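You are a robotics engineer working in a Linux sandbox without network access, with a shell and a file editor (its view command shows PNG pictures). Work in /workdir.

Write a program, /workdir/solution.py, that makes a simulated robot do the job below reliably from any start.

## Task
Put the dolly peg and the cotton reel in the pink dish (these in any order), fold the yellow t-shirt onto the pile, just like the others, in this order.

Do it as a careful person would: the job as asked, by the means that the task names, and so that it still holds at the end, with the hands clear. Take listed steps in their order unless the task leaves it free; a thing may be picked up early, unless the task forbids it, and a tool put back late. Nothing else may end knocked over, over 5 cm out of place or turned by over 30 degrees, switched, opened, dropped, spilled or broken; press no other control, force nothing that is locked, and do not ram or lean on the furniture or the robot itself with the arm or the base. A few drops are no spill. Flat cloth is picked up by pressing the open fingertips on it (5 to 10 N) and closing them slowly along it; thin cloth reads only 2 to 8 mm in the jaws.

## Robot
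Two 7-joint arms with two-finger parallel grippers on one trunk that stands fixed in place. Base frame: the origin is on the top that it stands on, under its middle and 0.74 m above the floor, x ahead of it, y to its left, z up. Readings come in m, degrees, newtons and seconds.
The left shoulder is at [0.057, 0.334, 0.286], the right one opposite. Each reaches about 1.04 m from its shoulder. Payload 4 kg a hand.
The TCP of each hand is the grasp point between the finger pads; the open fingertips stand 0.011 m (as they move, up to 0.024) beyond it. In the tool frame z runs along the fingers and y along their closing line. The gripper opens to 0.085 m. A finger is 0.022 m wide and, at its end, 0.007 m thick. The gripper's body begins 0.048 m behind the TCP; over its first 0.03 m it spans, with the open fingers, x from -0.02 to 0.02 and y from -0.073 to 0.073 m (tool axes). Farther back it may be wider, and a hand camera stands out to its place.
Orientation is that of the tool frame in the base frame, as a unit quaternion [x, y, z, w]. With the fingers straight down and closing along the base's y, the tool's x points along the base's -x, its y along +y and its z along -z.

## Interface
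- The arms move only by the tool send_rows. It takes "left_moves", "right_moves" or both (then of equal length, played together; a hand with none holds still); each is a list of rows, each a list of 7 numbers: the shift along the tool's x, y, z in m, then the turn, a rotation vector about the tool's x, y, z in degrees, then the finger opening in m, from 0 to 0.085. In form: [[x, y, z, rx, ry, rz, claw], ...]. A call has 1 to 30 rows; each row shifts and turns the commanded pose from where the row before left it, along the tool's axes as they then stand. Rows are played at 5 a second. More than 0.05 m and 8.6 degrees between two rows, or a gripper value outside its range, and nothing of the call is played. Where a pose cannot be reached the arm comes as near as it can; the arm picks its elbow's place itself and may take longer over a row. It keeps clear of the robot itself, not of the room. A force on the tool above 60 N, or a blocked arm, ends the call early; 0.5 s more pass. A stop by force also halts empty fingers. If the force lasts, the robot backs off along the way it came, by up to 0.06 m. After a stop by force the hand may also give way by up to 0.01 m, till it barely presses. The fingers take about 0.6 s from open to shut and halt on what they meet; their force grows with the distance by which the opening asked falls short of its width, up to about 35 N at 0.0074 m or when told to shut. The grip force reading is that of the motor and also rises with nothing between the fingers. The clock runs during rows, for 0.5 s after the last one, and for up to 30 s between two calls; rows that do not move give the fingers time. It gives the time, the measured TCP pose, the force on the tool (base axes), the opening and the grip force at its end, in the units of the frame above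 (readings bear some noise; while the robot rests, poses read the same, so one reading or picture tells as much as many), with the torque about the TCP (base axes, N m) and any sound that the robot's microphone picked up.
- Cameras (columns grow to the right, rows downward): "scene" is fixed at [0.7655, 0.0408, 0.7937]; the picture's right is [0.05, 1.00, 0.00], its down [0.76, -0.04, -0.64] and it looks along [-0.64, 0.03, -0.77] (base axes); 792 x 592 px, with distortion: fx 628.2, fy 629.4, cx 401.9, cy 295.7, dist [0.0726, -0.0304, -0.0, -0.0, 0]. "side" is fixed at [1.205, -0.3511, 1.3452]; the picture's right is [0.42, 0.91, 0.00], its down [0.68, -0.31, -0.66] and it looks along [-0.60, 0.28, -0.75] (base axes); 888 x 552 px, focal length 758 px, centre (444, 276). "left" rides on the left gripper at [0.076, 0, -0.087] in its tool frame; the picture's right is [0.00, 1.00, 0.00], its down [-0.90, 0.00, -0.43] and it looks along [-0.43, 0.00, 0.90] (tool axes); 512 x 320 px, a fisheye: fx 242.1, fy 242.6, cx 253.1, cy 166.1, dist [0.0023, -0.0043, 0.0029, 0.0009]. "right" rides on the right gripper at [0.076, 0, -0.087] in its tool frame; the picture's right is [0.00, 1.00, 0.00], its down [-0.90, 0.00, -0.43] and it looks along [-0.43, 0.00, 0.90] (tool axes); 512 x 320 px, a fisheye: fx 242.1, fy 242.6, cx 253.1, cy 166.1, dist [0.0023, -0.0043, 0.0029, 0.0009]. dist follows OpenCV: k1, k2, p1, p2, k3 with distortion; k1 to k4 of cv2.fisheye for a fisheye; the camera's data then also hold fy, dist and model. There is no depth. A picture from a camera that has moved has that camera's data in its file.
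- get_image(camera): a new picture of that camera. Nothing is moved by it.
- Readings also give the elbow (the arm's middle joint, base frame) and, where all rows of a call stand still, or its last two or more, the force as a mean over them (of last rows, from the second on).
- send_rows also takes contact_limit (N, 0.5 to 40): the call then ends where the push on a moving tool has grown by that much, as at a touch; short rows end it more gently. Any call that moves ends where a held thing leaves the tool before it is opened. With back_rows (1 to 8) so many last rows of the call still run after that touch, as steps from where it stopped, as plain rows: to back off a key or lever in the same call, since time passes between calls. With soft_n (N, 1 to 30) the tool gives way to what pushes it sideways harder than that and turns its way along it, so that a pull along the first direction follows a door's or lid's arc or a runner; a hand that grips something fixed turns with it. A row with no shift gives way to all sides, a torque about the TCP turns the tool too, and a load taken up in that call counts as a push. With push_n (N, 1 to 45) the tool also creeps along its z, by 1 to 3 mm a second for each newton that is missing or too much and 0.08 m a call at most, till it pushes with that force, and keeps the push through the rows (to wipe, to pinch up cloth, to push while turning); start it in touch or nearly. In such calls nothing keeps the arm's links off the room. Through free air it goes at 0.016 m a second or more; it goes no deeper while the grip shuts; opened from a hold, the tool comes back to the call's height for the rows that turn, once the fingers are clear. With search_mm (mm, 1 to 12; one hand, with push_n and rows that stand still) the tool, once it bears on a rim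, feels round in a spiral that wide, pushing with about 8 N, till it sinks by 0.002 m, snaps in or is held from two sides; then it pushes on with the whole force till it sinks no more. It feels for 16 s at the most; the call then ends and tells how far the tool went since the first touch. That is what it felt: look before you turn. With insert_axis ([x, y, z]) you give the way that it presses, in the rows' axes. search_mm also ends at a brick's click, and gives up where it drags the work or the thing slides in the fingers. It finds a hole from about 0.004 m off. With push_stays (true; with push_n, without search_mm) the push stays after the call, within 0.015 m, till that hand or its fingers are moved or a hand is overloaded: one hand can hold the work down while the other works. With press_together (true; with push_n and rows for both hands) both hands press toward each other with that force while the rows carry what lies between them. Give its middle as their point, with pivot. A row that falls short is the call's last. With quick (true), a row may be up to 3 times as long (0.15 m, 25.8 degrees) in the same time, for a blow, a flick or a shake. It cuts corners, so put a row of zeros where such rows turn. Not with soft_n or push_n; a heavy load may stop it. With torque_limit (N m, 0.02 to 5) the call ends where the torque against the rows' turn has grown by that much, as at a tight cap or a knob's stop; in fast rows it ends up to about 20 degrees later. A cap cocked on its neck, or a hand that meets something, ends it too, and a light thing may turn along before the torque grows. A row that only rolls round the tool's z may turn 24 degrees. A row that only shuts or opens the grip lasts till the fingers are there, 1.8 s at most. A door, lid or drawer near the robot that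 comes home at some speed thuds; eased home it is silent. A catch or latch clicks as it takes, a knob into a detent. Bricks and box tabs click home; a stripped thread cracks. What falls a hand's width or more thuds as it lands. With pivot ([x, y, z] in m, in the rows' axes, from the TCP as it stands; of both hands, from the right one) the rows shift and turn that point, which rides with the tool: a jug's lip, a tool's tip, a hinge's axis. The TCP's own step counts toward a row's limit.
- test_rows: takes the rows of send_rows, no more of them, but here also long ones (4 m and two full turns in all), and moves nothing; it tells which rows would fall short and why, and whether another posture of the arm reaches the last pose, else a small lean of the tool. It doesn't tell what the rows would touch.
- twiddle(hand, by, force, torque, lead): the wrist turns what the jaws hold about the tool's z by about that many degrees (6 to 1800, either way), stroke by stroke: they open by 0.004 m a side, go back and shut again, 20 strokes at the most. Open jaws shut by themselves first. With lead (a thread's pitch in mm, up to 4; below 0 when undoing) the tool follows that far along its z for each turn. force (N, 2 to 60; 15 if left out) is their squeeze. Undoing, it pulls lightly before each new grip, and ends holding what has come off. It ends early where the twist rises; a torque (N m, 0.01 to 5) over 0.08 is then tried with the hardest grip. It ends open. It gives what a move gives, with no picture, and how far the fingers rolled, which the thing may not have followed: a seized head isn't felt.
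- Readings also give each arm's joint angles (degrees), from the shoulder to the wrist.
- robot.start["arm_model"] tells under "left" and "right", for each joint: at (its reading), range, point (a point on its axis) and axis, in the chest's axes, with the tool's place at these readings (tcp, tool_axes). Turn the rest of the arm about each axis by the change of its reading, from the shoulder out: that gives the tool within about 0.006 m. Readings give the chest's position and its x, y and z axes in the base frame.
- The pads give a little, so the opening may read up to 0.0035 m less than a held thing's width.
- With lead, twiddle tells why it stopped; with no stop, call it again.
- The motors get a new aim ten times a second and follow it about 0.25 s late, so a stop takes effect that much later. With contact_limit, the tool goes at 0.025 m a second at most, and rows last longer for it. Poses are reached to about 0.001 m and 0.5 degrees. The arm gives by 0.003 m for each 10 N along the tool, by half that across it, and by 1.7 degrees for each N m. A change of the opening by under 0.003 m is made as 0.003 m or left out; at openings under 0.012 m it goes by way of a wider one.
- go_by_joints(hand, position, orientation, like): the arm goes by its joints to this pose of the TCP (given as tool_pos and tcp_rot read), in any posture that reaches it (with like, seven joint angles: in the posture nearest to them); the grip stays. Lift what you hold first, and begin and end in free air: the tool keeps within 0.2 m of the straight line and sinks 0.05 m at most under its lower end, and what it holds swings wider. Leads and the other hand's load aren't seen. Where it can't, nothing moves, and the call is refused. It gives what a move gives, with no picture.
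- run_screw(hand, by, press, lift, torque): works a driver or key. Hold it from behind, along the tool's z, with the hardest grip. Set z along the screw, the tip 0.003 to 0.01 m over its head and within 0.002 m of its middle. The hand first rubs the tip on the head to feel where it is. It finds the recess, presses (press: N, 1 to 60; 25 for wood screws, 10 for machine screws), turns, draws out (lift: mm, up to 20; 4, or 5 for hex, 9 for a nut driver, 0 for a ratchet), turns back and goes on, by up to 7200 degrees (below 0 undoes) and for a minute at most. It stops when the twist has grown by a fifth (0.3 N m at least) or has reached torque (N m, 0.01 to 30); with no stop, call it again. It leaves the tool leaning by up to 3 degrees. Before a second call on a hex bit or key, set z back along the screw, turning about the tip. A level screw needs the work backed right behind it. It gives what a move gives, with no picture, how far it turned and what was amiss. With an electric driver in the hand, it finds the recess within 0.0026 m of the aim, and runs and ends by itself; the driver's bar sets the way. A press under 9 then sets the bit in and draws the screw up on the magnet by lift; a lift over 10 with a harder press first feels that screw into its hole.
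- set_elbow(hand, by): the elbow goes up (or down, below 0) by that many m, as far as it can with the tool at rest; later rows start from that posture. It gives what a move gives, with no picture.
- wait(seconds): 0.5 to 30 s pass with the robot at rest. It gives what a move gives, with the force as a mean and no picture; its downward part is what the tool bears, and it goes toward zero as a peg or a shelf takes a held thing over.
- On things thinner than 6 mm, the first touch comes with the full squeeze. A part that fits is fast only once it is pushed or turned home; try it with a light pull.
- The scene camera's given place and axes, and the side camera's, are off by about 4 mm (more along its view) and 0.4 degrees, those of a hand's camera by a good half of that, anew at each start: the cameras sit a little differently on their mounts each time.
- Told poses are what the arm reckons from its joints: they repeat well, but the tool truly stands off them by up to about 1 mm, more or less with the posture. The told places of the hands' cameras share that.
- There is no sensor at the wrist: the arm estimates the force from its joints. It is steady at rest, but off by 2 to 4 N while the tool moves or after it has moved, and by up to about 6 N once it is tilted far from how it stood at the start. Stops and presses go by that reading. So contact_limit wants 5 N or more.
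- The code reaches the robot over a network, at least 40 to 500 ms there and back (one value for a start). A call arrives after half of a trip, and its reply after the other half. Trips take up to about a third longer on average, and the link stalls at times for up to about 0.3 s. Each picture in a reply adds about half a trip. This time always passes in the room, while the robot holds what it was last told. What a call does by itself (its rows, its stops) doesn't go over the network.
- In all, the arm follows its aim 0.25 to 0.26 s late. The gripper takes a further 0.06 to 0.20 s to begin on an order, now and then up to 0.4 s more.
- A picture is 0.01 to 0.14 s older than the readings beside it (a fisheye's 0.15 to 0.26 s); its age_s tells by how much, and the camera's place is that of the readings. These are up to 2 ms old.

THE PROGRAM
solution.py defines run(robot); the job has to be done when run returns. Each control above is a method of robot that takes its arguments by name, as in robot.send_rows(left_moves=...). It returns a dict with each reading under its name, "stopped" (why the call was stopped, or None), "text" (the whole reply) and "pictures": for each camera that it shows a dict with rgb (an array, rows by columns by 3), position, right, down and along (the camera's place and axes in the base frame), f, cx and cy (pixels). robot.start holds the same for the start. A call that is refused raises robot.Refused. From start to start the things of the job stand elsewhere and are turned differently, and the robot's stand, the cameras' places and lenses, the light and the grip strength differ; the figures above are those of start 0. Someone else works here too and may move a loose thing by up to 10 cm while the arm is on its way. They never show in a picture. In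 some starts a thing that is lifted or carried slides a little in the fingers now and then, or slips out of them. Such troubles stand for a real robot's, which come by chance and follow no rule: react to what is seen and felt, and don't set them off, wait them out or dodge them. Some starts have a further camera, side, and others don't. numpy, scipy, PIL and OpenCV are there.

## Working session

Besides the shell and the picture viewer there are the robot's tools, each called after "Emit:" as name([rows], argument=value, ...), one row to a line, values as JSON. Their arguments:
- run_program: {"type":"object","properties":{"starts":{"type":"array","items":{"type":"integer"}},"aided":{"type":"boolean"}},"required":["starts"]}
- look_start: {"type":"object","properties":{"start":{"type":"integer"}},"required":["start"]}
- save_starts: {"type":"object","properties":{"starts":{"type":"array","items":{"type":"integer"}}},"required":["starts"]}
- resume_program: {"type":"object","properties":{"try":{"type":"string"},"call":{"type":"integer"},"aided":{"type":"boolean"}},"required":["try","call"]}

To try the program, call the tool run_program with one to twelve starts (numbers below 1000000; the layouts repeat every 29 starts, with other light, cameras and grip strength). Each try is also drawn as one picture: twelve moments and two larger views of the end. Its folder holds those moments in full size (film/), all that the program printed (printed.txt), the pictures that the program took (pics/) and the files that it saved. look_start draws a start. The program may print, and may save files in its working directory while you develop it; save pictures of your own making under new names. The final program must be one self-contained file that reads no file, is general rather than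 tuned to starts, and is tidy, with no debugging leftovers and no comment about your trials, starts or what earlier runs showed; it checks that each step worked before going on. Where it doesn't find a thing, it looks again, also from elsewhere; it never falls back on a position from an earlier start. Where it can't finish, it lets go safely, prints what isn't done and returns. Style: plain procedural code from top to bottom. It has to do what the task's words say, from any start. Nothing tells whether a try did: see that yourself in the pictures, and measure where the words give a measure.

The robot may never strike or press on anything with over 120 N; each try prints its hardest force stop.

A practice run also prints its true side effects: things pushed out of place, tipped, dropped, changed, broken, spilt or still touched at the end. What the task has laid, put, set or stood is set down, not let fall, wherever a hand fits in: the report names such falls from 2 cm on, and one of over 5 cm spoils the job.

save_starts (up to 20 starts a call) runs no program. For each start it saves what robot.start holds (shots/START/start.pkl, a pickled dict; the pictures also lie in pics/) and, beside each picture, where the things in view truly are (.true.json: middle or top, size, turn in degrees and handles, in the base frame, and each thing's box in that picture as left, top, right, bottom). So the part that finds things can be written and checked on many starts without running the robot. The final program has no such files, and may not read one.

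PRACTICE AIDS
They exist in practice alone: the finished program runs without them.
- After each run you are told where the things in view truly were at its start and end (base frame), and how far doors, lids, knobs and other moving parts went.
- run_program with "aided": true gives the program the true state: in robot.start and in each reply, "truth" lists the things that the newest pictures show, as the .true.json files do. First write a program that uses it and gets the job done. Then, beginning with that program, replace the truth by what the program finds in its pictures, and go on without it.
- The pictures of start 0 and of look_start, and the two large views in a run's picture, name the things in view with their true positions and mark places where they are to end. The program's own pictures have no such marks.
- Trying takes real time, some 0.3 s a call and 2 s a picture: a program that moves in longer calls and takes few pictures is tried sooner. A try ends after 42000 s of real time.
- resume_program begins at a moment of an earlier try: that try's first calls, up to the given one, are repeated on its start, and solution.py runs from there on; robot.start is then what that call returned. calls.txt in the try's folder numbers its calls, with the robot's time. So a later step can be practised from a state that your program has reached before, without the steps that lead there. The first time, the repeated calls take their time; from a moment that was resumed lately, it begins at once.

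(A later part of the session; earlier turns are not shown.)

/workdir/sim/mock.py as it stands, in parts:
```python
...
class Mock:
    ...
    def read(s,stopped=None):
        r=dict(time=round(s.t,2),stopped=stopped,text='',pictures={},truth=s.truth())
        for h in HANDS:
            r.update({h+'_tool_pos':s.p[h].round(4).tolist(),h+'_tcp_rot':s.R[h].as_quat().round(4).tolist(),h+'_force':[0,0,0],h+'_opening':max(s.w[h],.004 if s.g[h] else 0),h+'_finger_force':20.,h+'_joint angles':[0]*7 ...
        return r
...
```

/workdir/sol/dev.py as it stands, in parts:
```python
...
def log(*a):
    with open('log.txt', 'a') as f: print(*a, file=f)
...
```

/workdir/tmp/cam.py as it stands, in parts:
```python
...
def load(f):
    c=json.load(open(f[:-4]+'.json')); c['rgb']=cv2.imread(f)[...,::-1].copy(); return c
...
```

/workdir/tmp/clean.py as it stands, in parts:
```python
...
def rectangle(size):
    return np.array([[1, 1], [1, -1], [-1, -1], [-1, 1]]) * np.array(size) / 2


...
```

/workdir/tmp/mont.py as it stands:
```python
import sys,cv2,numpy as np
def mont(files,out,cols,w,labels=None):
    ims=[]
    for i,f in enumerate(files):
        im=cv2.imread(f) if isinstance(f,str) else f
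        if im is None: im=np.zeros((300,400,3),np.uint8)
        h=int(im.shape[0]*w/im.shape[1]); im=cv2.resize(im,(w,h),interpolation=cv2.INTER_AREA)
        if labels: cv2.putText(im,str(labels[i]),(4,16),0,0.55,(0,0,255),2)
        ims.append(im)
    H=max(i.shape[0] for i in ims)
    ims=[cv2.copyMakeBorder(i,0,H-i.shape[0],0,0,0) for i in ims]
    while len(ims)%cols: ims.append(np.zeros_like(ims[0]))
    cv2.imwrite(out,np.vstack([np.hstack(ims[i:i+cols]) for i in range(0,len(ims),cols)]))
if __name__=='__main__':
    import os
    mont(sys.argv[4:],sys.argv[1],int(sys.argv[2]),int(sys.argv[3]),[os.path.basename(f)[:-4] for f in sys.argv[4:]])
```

View /workdir/tmp/g.png

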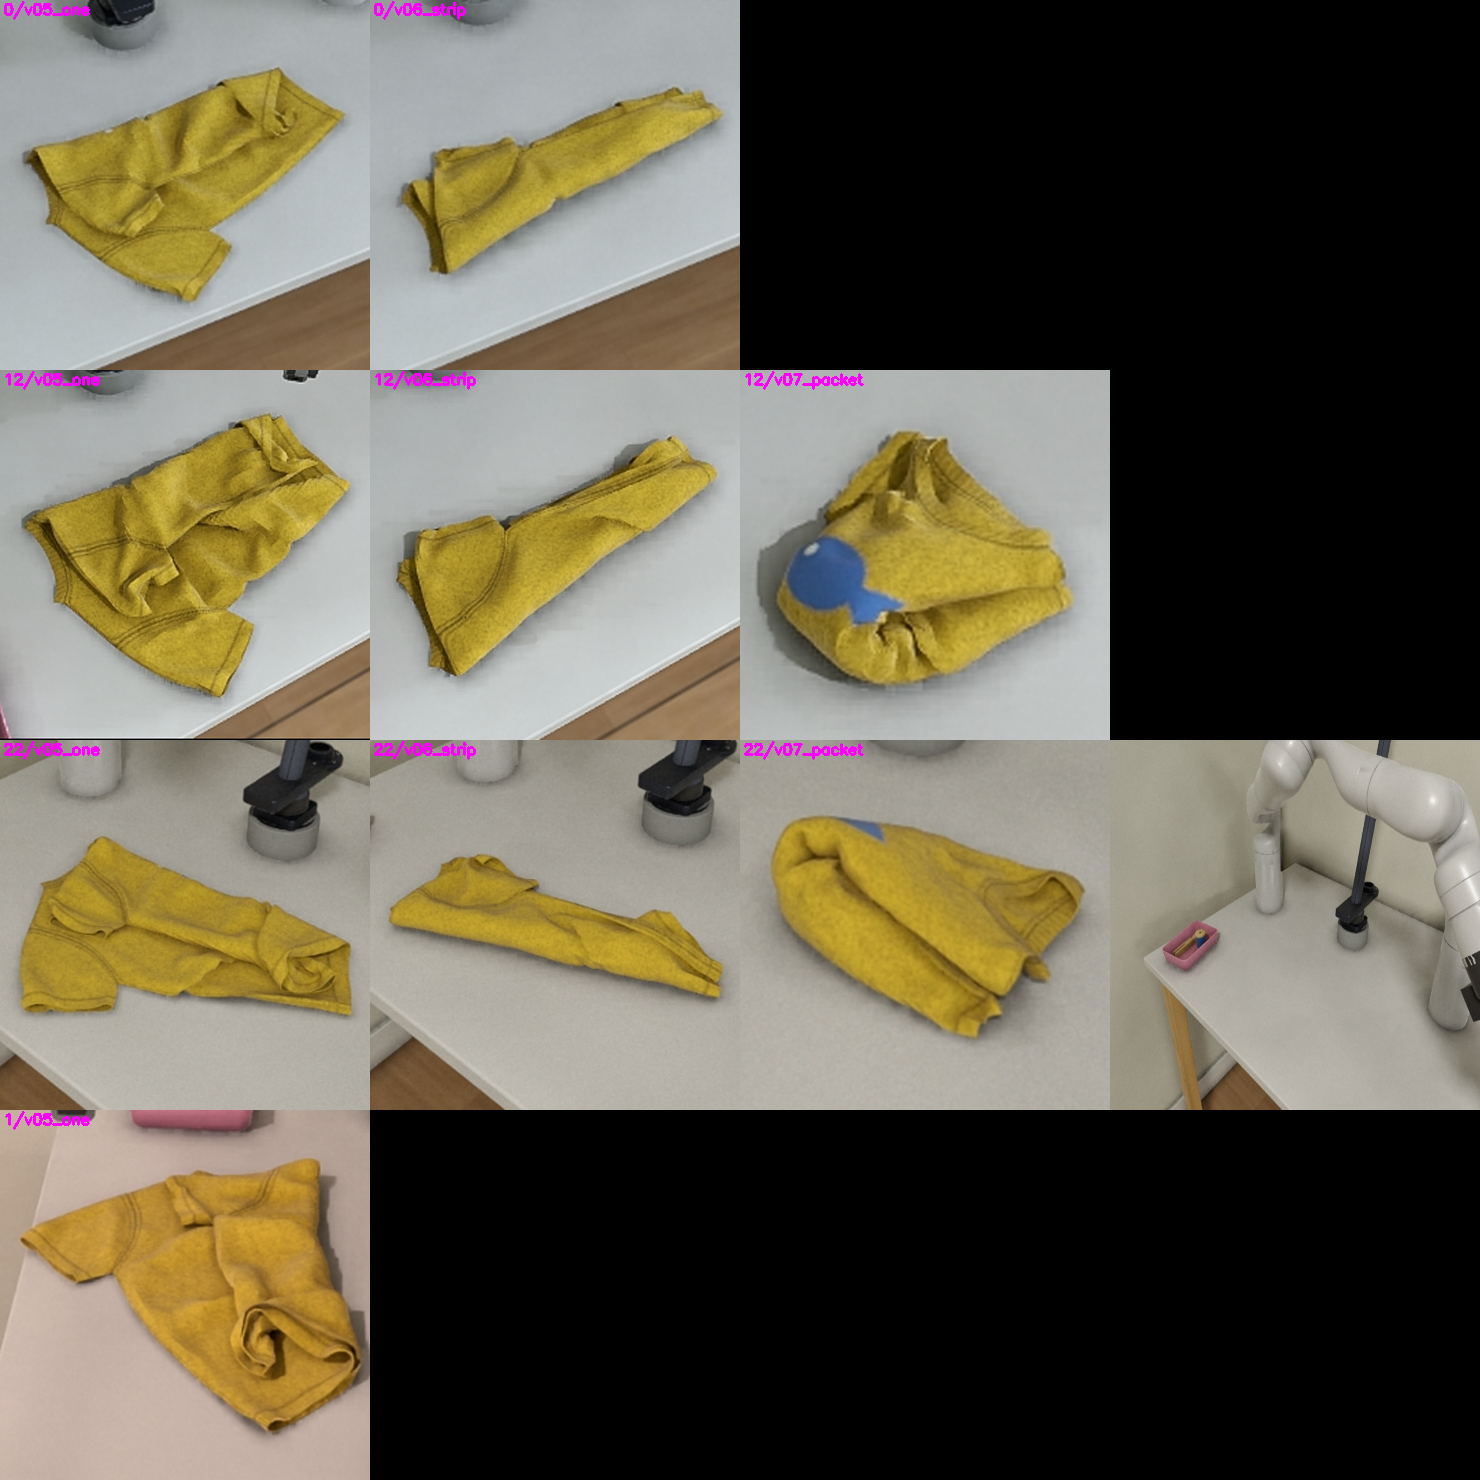

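```bash
cd /workdir; cp -r sol tmp/sol_011; cat sim/go.py; wc -l sim/*.py; sed -n 1,60p sim/cloth.py; grep -E "^table|^pile|room" runs/011_start3/log.txt runs/011_start3/printed.txt | head; grep -A2 "slide_dish" runs/011_start3/log.txt | cut -c1-150 | head -60
```

```text
import sys,os
from mock import *
from mont import mont
n=int(sys.argv[1]);seed=int(sys.argv[2]) if len(sys.argv)>2 else 0
d=f'/workdir/tmp/mock/x_start{n}';os.makedirs(d,exist_ok=True);os.chdir(d);os.system('rm -f *')
G={};exec(compile(open('/workdir/solution.py').read(),'/workdir/solution.py','exec'),G)
m=Mock(n,seed=seed);t=time.time();G['run'](m);print('sim %.0f real %.0f calls %d'%(m.t,time.time()-t,m.calls))
if m.film: mont(m.film[-48:],'film.png',8,250)
  109 sim/cloth.py
    8 sim/go.py
   18 sim/go2.py
    7 sim/go3.py
   97 sim/jit.py
  159 sim/mock.py
   13 sim/t1.py
   31 sim/t2.py
  442 total
import numpy as np,cv2
from scipy.spatial import Delaunay,cKDTree
from jit import Jit
HALF=np.array([(0,.018),(.03,.013),(.05,0),(.146,.022),(.255,.076),(.215,.166),(.15,.14),(.15,.42)])
def _narrow():
    nc=0
    for k in range(nvt):
        i0=IVT[2*k];j=3*IVT[2*k+1];i1=IT[j];i2=IT[j+1];i3=IT[j+2]
        a=X[i1];e=X[i2]-a;f=X[i3]-a;p=X[i0]-a
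        ee=dot(e,e);ef=dot(e,f);ff=dot(f,f);pe=dot(p,e);pf=dot(p,f);d=1./(ee*ff-ef*ef+1e-14)
        s=(ff*pe-ef*pf)*d;t=(ee*pf-ef*pe)*d
        if s<-.05 or t<-.05 or s+t>1.05: continue
        r=p-e*s-f*t;l=sqrt(dot(r,r)+1e-14)
        if l<reach and nc<nmax:
            j=4*nc;IC[j]=i0;IC[j+1]=i1;IC[j+2]=i2;IC[j+3]=i3;CW[nc]=ex+ey*(s+t-1.)-ez*s-ew*t;CN[nc]=r/l;nc+=1
    for k in range(nee):
        j=2*IEE[2*k];i0=IE[j];i1=IE[j+1];j=2*IEE[2*k+1];i2=IE[j];i3=IE[j+1]
        e=X[i1]-X[i0];f=X[i3]-X[i2];p=X[i0]-X[i2]
        ee=dot(e,e);ef=dot(e,f);ff=dot(f,f);pe=dot(p,e);pf=dot(p,f)
        s=min(max((ef*pf-pe*ff)/(ee*ff-ef*ef+1e-13),0.),1.);t=(ef*s+pf)/ff
        if t<0. or t>1. or s<.001 or s>.999: continue
        r=p+e*s-f*t;l=sqrt(dot(r,r)+1e-14)
        if l<reach and nc<nmax:
            j=4*nc;IC[j]=i0;IC[j+1]=i1;IC[j+2]=i2;IC[j+3]=i3;CW[nc]=ex*(1.-s)+ey*s-ez*(1.-t)-ew*t;CN[nc]=r/l;nc+=1
def _step():
    for ks in range(nsub):
        for i in range(nv):
            P[i]=X[i];X[i]+=(V[i]*damp+g*W[i])*dt
        for k in range(ng):
            i=IG[k];X[i]=P[i]+GD[k]
        for k in range(nb):
            j=4*k;i0=IB[j];i1=IB[j+1];i2=IB[j+2];i3=IB[j+3];w=BK[k];a=lane(w,0);b=lane(w,1);c=lane(w,2);d=lane(w,3)
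            r=X[i0]*a+X[i1]*b+X[i2]*c+X[i3]*d
            r=(r+(r-P[i0]*a-P[i1]*b-P[i2]*c-P[i3]*d)*bdamp)*BS[k]
            X[i0]-=r*a*W[i0];X[i1]-=r*b*W[i1];X[i2]-=r*c*W[i2];X[i3]-=r*d*W[i3]
        for k in range(ne):
            i0=IE[2*k];i1=IE[2*k+1];r=X[i1]-X[i0];l=sqrt(dot(r,r)+1e-14);a=W[i0];b=W[i1]
            r=r*((l-EL[k])/(l*(a+b+soft)));X[i0]+=r*a;X[i1]-=r*b
        for k in range(nc):
            j=4*k;i0=IC[j];i1=IC[j+1];i2=IC[j+2];i3=IC[j+3];w=CW[k];a=lane(w,0);b=lane(w,1);c=lane(w,2);d=lane(w,3);m=CN[k]
            r=X[i0]*a+X[i1]*b+X[i2]*c+X[i3]*d;e=thick-dot(r,m)
            if e>0.:
                e=min(e,.0004);r=r-P[i0]*a-P[i1]*b-P[i2]*c-P[i3]*d;r=r-m*dot(r,m)
                r=(m*e-r*min(1.,muc*min(e,.00005)/sqrt(dot(r,r)+1e-16)))/(a*a*W[i0]+b*b*W[i1]+c*c*W[i2]+d*d*W[i3]+.05)
                X[i0]+=r*a*W[i0];X[i1]+=r*b*W[i1];X[i2]+=r*c*W[i2];X[i3]+=r*d*W[i3]
        for i in range(nv):
            x=X[i]
            if lane(x,2)<.06 and W[i]>0.:
                for k in range(nbox):
                    j=4*k;u=BOX[j+1];v=BOX[j+2];r=x-BOX[j];r=ex*dot(r,u)+ey*dot(r,v)+ez*dot(r,ez);h=BOX[j+3]
                    r=r-min(max(r,-h),h);l=sqrt(dot(r,r)+1e-16);e=.012-l
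                    if e>0.:
                        m=(u*lane(r,0)+v*lane(r,1)+ez*lane(r,2))/l;r=x-P[i];r=r-m*dot(r,m)
                        x=x+m*e-r*min(1.,mut*e/sqrt(dot(r,r)+1e-16))
                X[i]=x
            V[i]=(x-P[i])/dt
def v4(a): a=np.asarray(a,'f4');o=np.zeros((len(a),4),'f4');o[:,:a.shape[1]]=a;return o
def b4(a): return np.repeat(np.asarray(a,'f4')[:,None],4,1)
class Cloth:
    def __init__(s,c=.017,mut=.5,muc=.6,h=.015):
runs/011_start3/log.txt:table (array([-0.268, -0.494]), array([0.442, 0.902])) (array([-0.288, -0.514]), array([0.692, 0.932]))
runs/011_start3/log.txt:pile [0.144 0.539] 328.5
runs/011_start3/log.txt:55 t=116.2 real=463 rest/slide_dish/make_room {'right_moves': 15}
runs/011_start3/log.txt:56 t=120.1 real=476 slide_dish/make_room {'left_moves': 13}
runs/011_start3/log.txt:57 t=0.0 real=478 take_picture/slide_dish/make_room {'camera': 'left'}
runs/011_start3/log.txt:58 t=122.2 real=485 slide_dish/make_room {'left_moves': 2}
runs/011_start3/log.txt:59 t=124.1 real=493 slide_dish/make_room {'left_moves': 1, 'contact_limit': 8}
runs/011_start3/log.txt:60 t=125.8 real=503 slide_dish/make_room {'left_moves': 3}
runs/011_start3/log.txt:61 t=128.0 real=521 slide_dish/make_room {'left_moves': 8}
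runs/011_start3/log.txt:62 t=130.7 real=536 slide_dish/make_room {'left_moves': 2}
55 t=116.2 real=463 rest/slide_dish/make_room {'right_moves': 15}
      r [0.3811, -0.2606, 0.3817] F[-0.2, 0.9, -1.2] o0.0 g26.4 q[19, 2, 7, 91, 0, 88, -12]
56 t=120.1 real=476 slide_dish/make_room {'left_moves': 13}
      l [-0.0027, -0.1057, 0.161] F[2.2, -1.4, -0.2] o0.0259 g0.2 q[59, 36, -30, 99, -16, 55, -70]
57 t=0.0 real=478 take_picture/slide_dish/make_room {'camera': 'left'}
58 t=122.2 real=485 slide_dish/make_room {'left_moves': 2}
      l [-0.0027, -0.1073, 0.076] F[1.6, 1.6, 0.7] o0.0259 g0.0 q[61, 45, -28, 103, -14, 43, -66]
59 t=124.1 real=493 slide_dish/make_room {'left_moves': 1, 'contact_limit': 8}
      l [-0.0026, -0.1073, 0.042] F[1.0, 0.1, 2.8] o0.0259 g0.2 q[61, 50, -27, 103, -14, 39, -64]
60 t=125.8 real=503 slide_dish/make_room {'left_moves': 3}
      l [-0.0026, -0.1076, 0.0448] F[3.5, -1.5, 2.8] o0.0038 g30.3 q[60, 49, -28, 104, -14, 38, -64]
61 t=128.0 real=521 slide_dish/make_room {'left_moves': 8}
      l [0.1149, -0.1728, 0.0449] F[-0.4, 1.3, 4.2] o0.0046 g31.2 q[62, 63, -25, 65, 2, 77, -44]
62 t=130.7 real=536 slide_dish/make_room {'left_moves': 2}
      l [0.1146, -0.1739, 0.0483] F[1.0, 1.4, -0.8] o0.0241 g0.0 q[61, 62, -25, 66, 1, 76, -43]
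63 t=132.5 real=544 slide_dish/make_room {'left_moves': 5}
      l [0.1135, -0.1757, 0.1431] F[0.2, 0.0, 0.2] o0.0 g27.8 q[62, 56, -25, 60, 0, 89, -47]
64 t=136.9 real=566 rest/slide_dish/make_room {'left_moves': 15}
      l [0.3811, 0.2591, 0.3838] F[2.2, 0.4, 0.6] o0.0 g28.2 q[14, 2, 2, 90, 0, 88, -12]
65 t=139.5 real=579 look_at/find_dish/slide_dish {'right_moves': 10}
      r [0.1109, -0.1823, 0.2048] F[1.6, -0.2, -0.4] o0.0 g26.7 q[46, 0, -25, 130, 0, 65, 0]
66 t=0.0 real=583 take_picture/look_at/find_dish/slide_dish {'camera': 'right'}
67 t=142.7 real=597 rest/find/draw_out {'right_moves': 11}
      r [0.3813, -0.2623, 0.3831] F[-1.9, -1.4, -0.9] o0.0 g26.6 q[17, 2, 6, 90, 0, 88, -11]
```

```bash
cd /workdir; ls shots | tr '\n' ' '; cat > tmp/lay.py <<'E'
import json,glob,numpy as np,cv2,re
L={}
for d in glob.glob('/workdir/shots/*'):
    n=int(d.split('/')[-1])%29
    for f in glob.glob(d+'/pics/*.true.json'):
        t=json.load(open(f));t=t if isinstance(t,list) else t.get('things')
        for x in t: L.setdefault(n,{})[x['name']]=x
for f in glob.glob('/workdir/runs/0*/state_*.json'):
    n=int(f.split('start')[-1].split('/')[0])%29
    if int(f[-8:-5])<12:
        st=json.load(open(f))
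        for x in st['truth']: L.setdefault(n,{}).setdefault(x['name'],x)
T={}
for f in sorted(glob.glob('/workdir/runs/0*/log.txt')):
    n=int(f.split('start')[-1].split('/')[0])%29
    m=re.search(r'^table \(array\(\[(.*?)\]\), array\(\[(.*?)\]\)',open(f).read(),re.M)
    if m: T[n]=[eval(m.group(1)),eval(m.group(2))]
if __name__=='__main__':
  ims=[]
  for n in sorted(L):
    im=np.full((170,420,3),255,'u1');P=lambda p:(int(210+p[1]*200),int(45+p[0]*200))
    if n in T: cv2.rectangle(im,P(T[n][0]),P(T[n][1]),(150,150,150),1)
    for p in((.06,.334),(.06,-.334),(-.03,0)): cv2.circle(im,P(p),10,(0,0,0),-1)
    for k,c in(('pink dish',(200,100,255)),('folded teal t-shirt',(150,150,0))):
        x=L[n].get(k)
        if x:
            a=np.radians(x['yaw']);R=np.array([[np.cos(a),np.sin(a)],[-np.sin(a),np.cos(a)]])
            cv2.fillPoly(im,[np.array([P(q) for q in np.array([[1,1],[1,-1],[-1,-1],[-1,1]])*np.array(x['size'][:2])/2@R+x['centre'][:2]])],c)
    x=L[n].get('yellow t-shirt')
    if x: cv2.circle(im,P(x['centre']),21,(0,200,230),-1)
    cv2.putText(im,str(n),(3,20),0,.7,(0,0,255),2);ims.append(im)
  ims+=[ims[0]*0]*(-len(ims)%4)
  cv2.imwrite('/workdir/tmp/g.png',np.vstack([np.hstack(ims[i:i+4]) for i in range(0,len(ims),4)]))
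E
python tmp/lay.py
```

```text
0 1 10 11 12 13 14 15 16 17 18 19 2 20 21 22 23 24 25 26 27 28 3 4 5 6 7 8 9 
```

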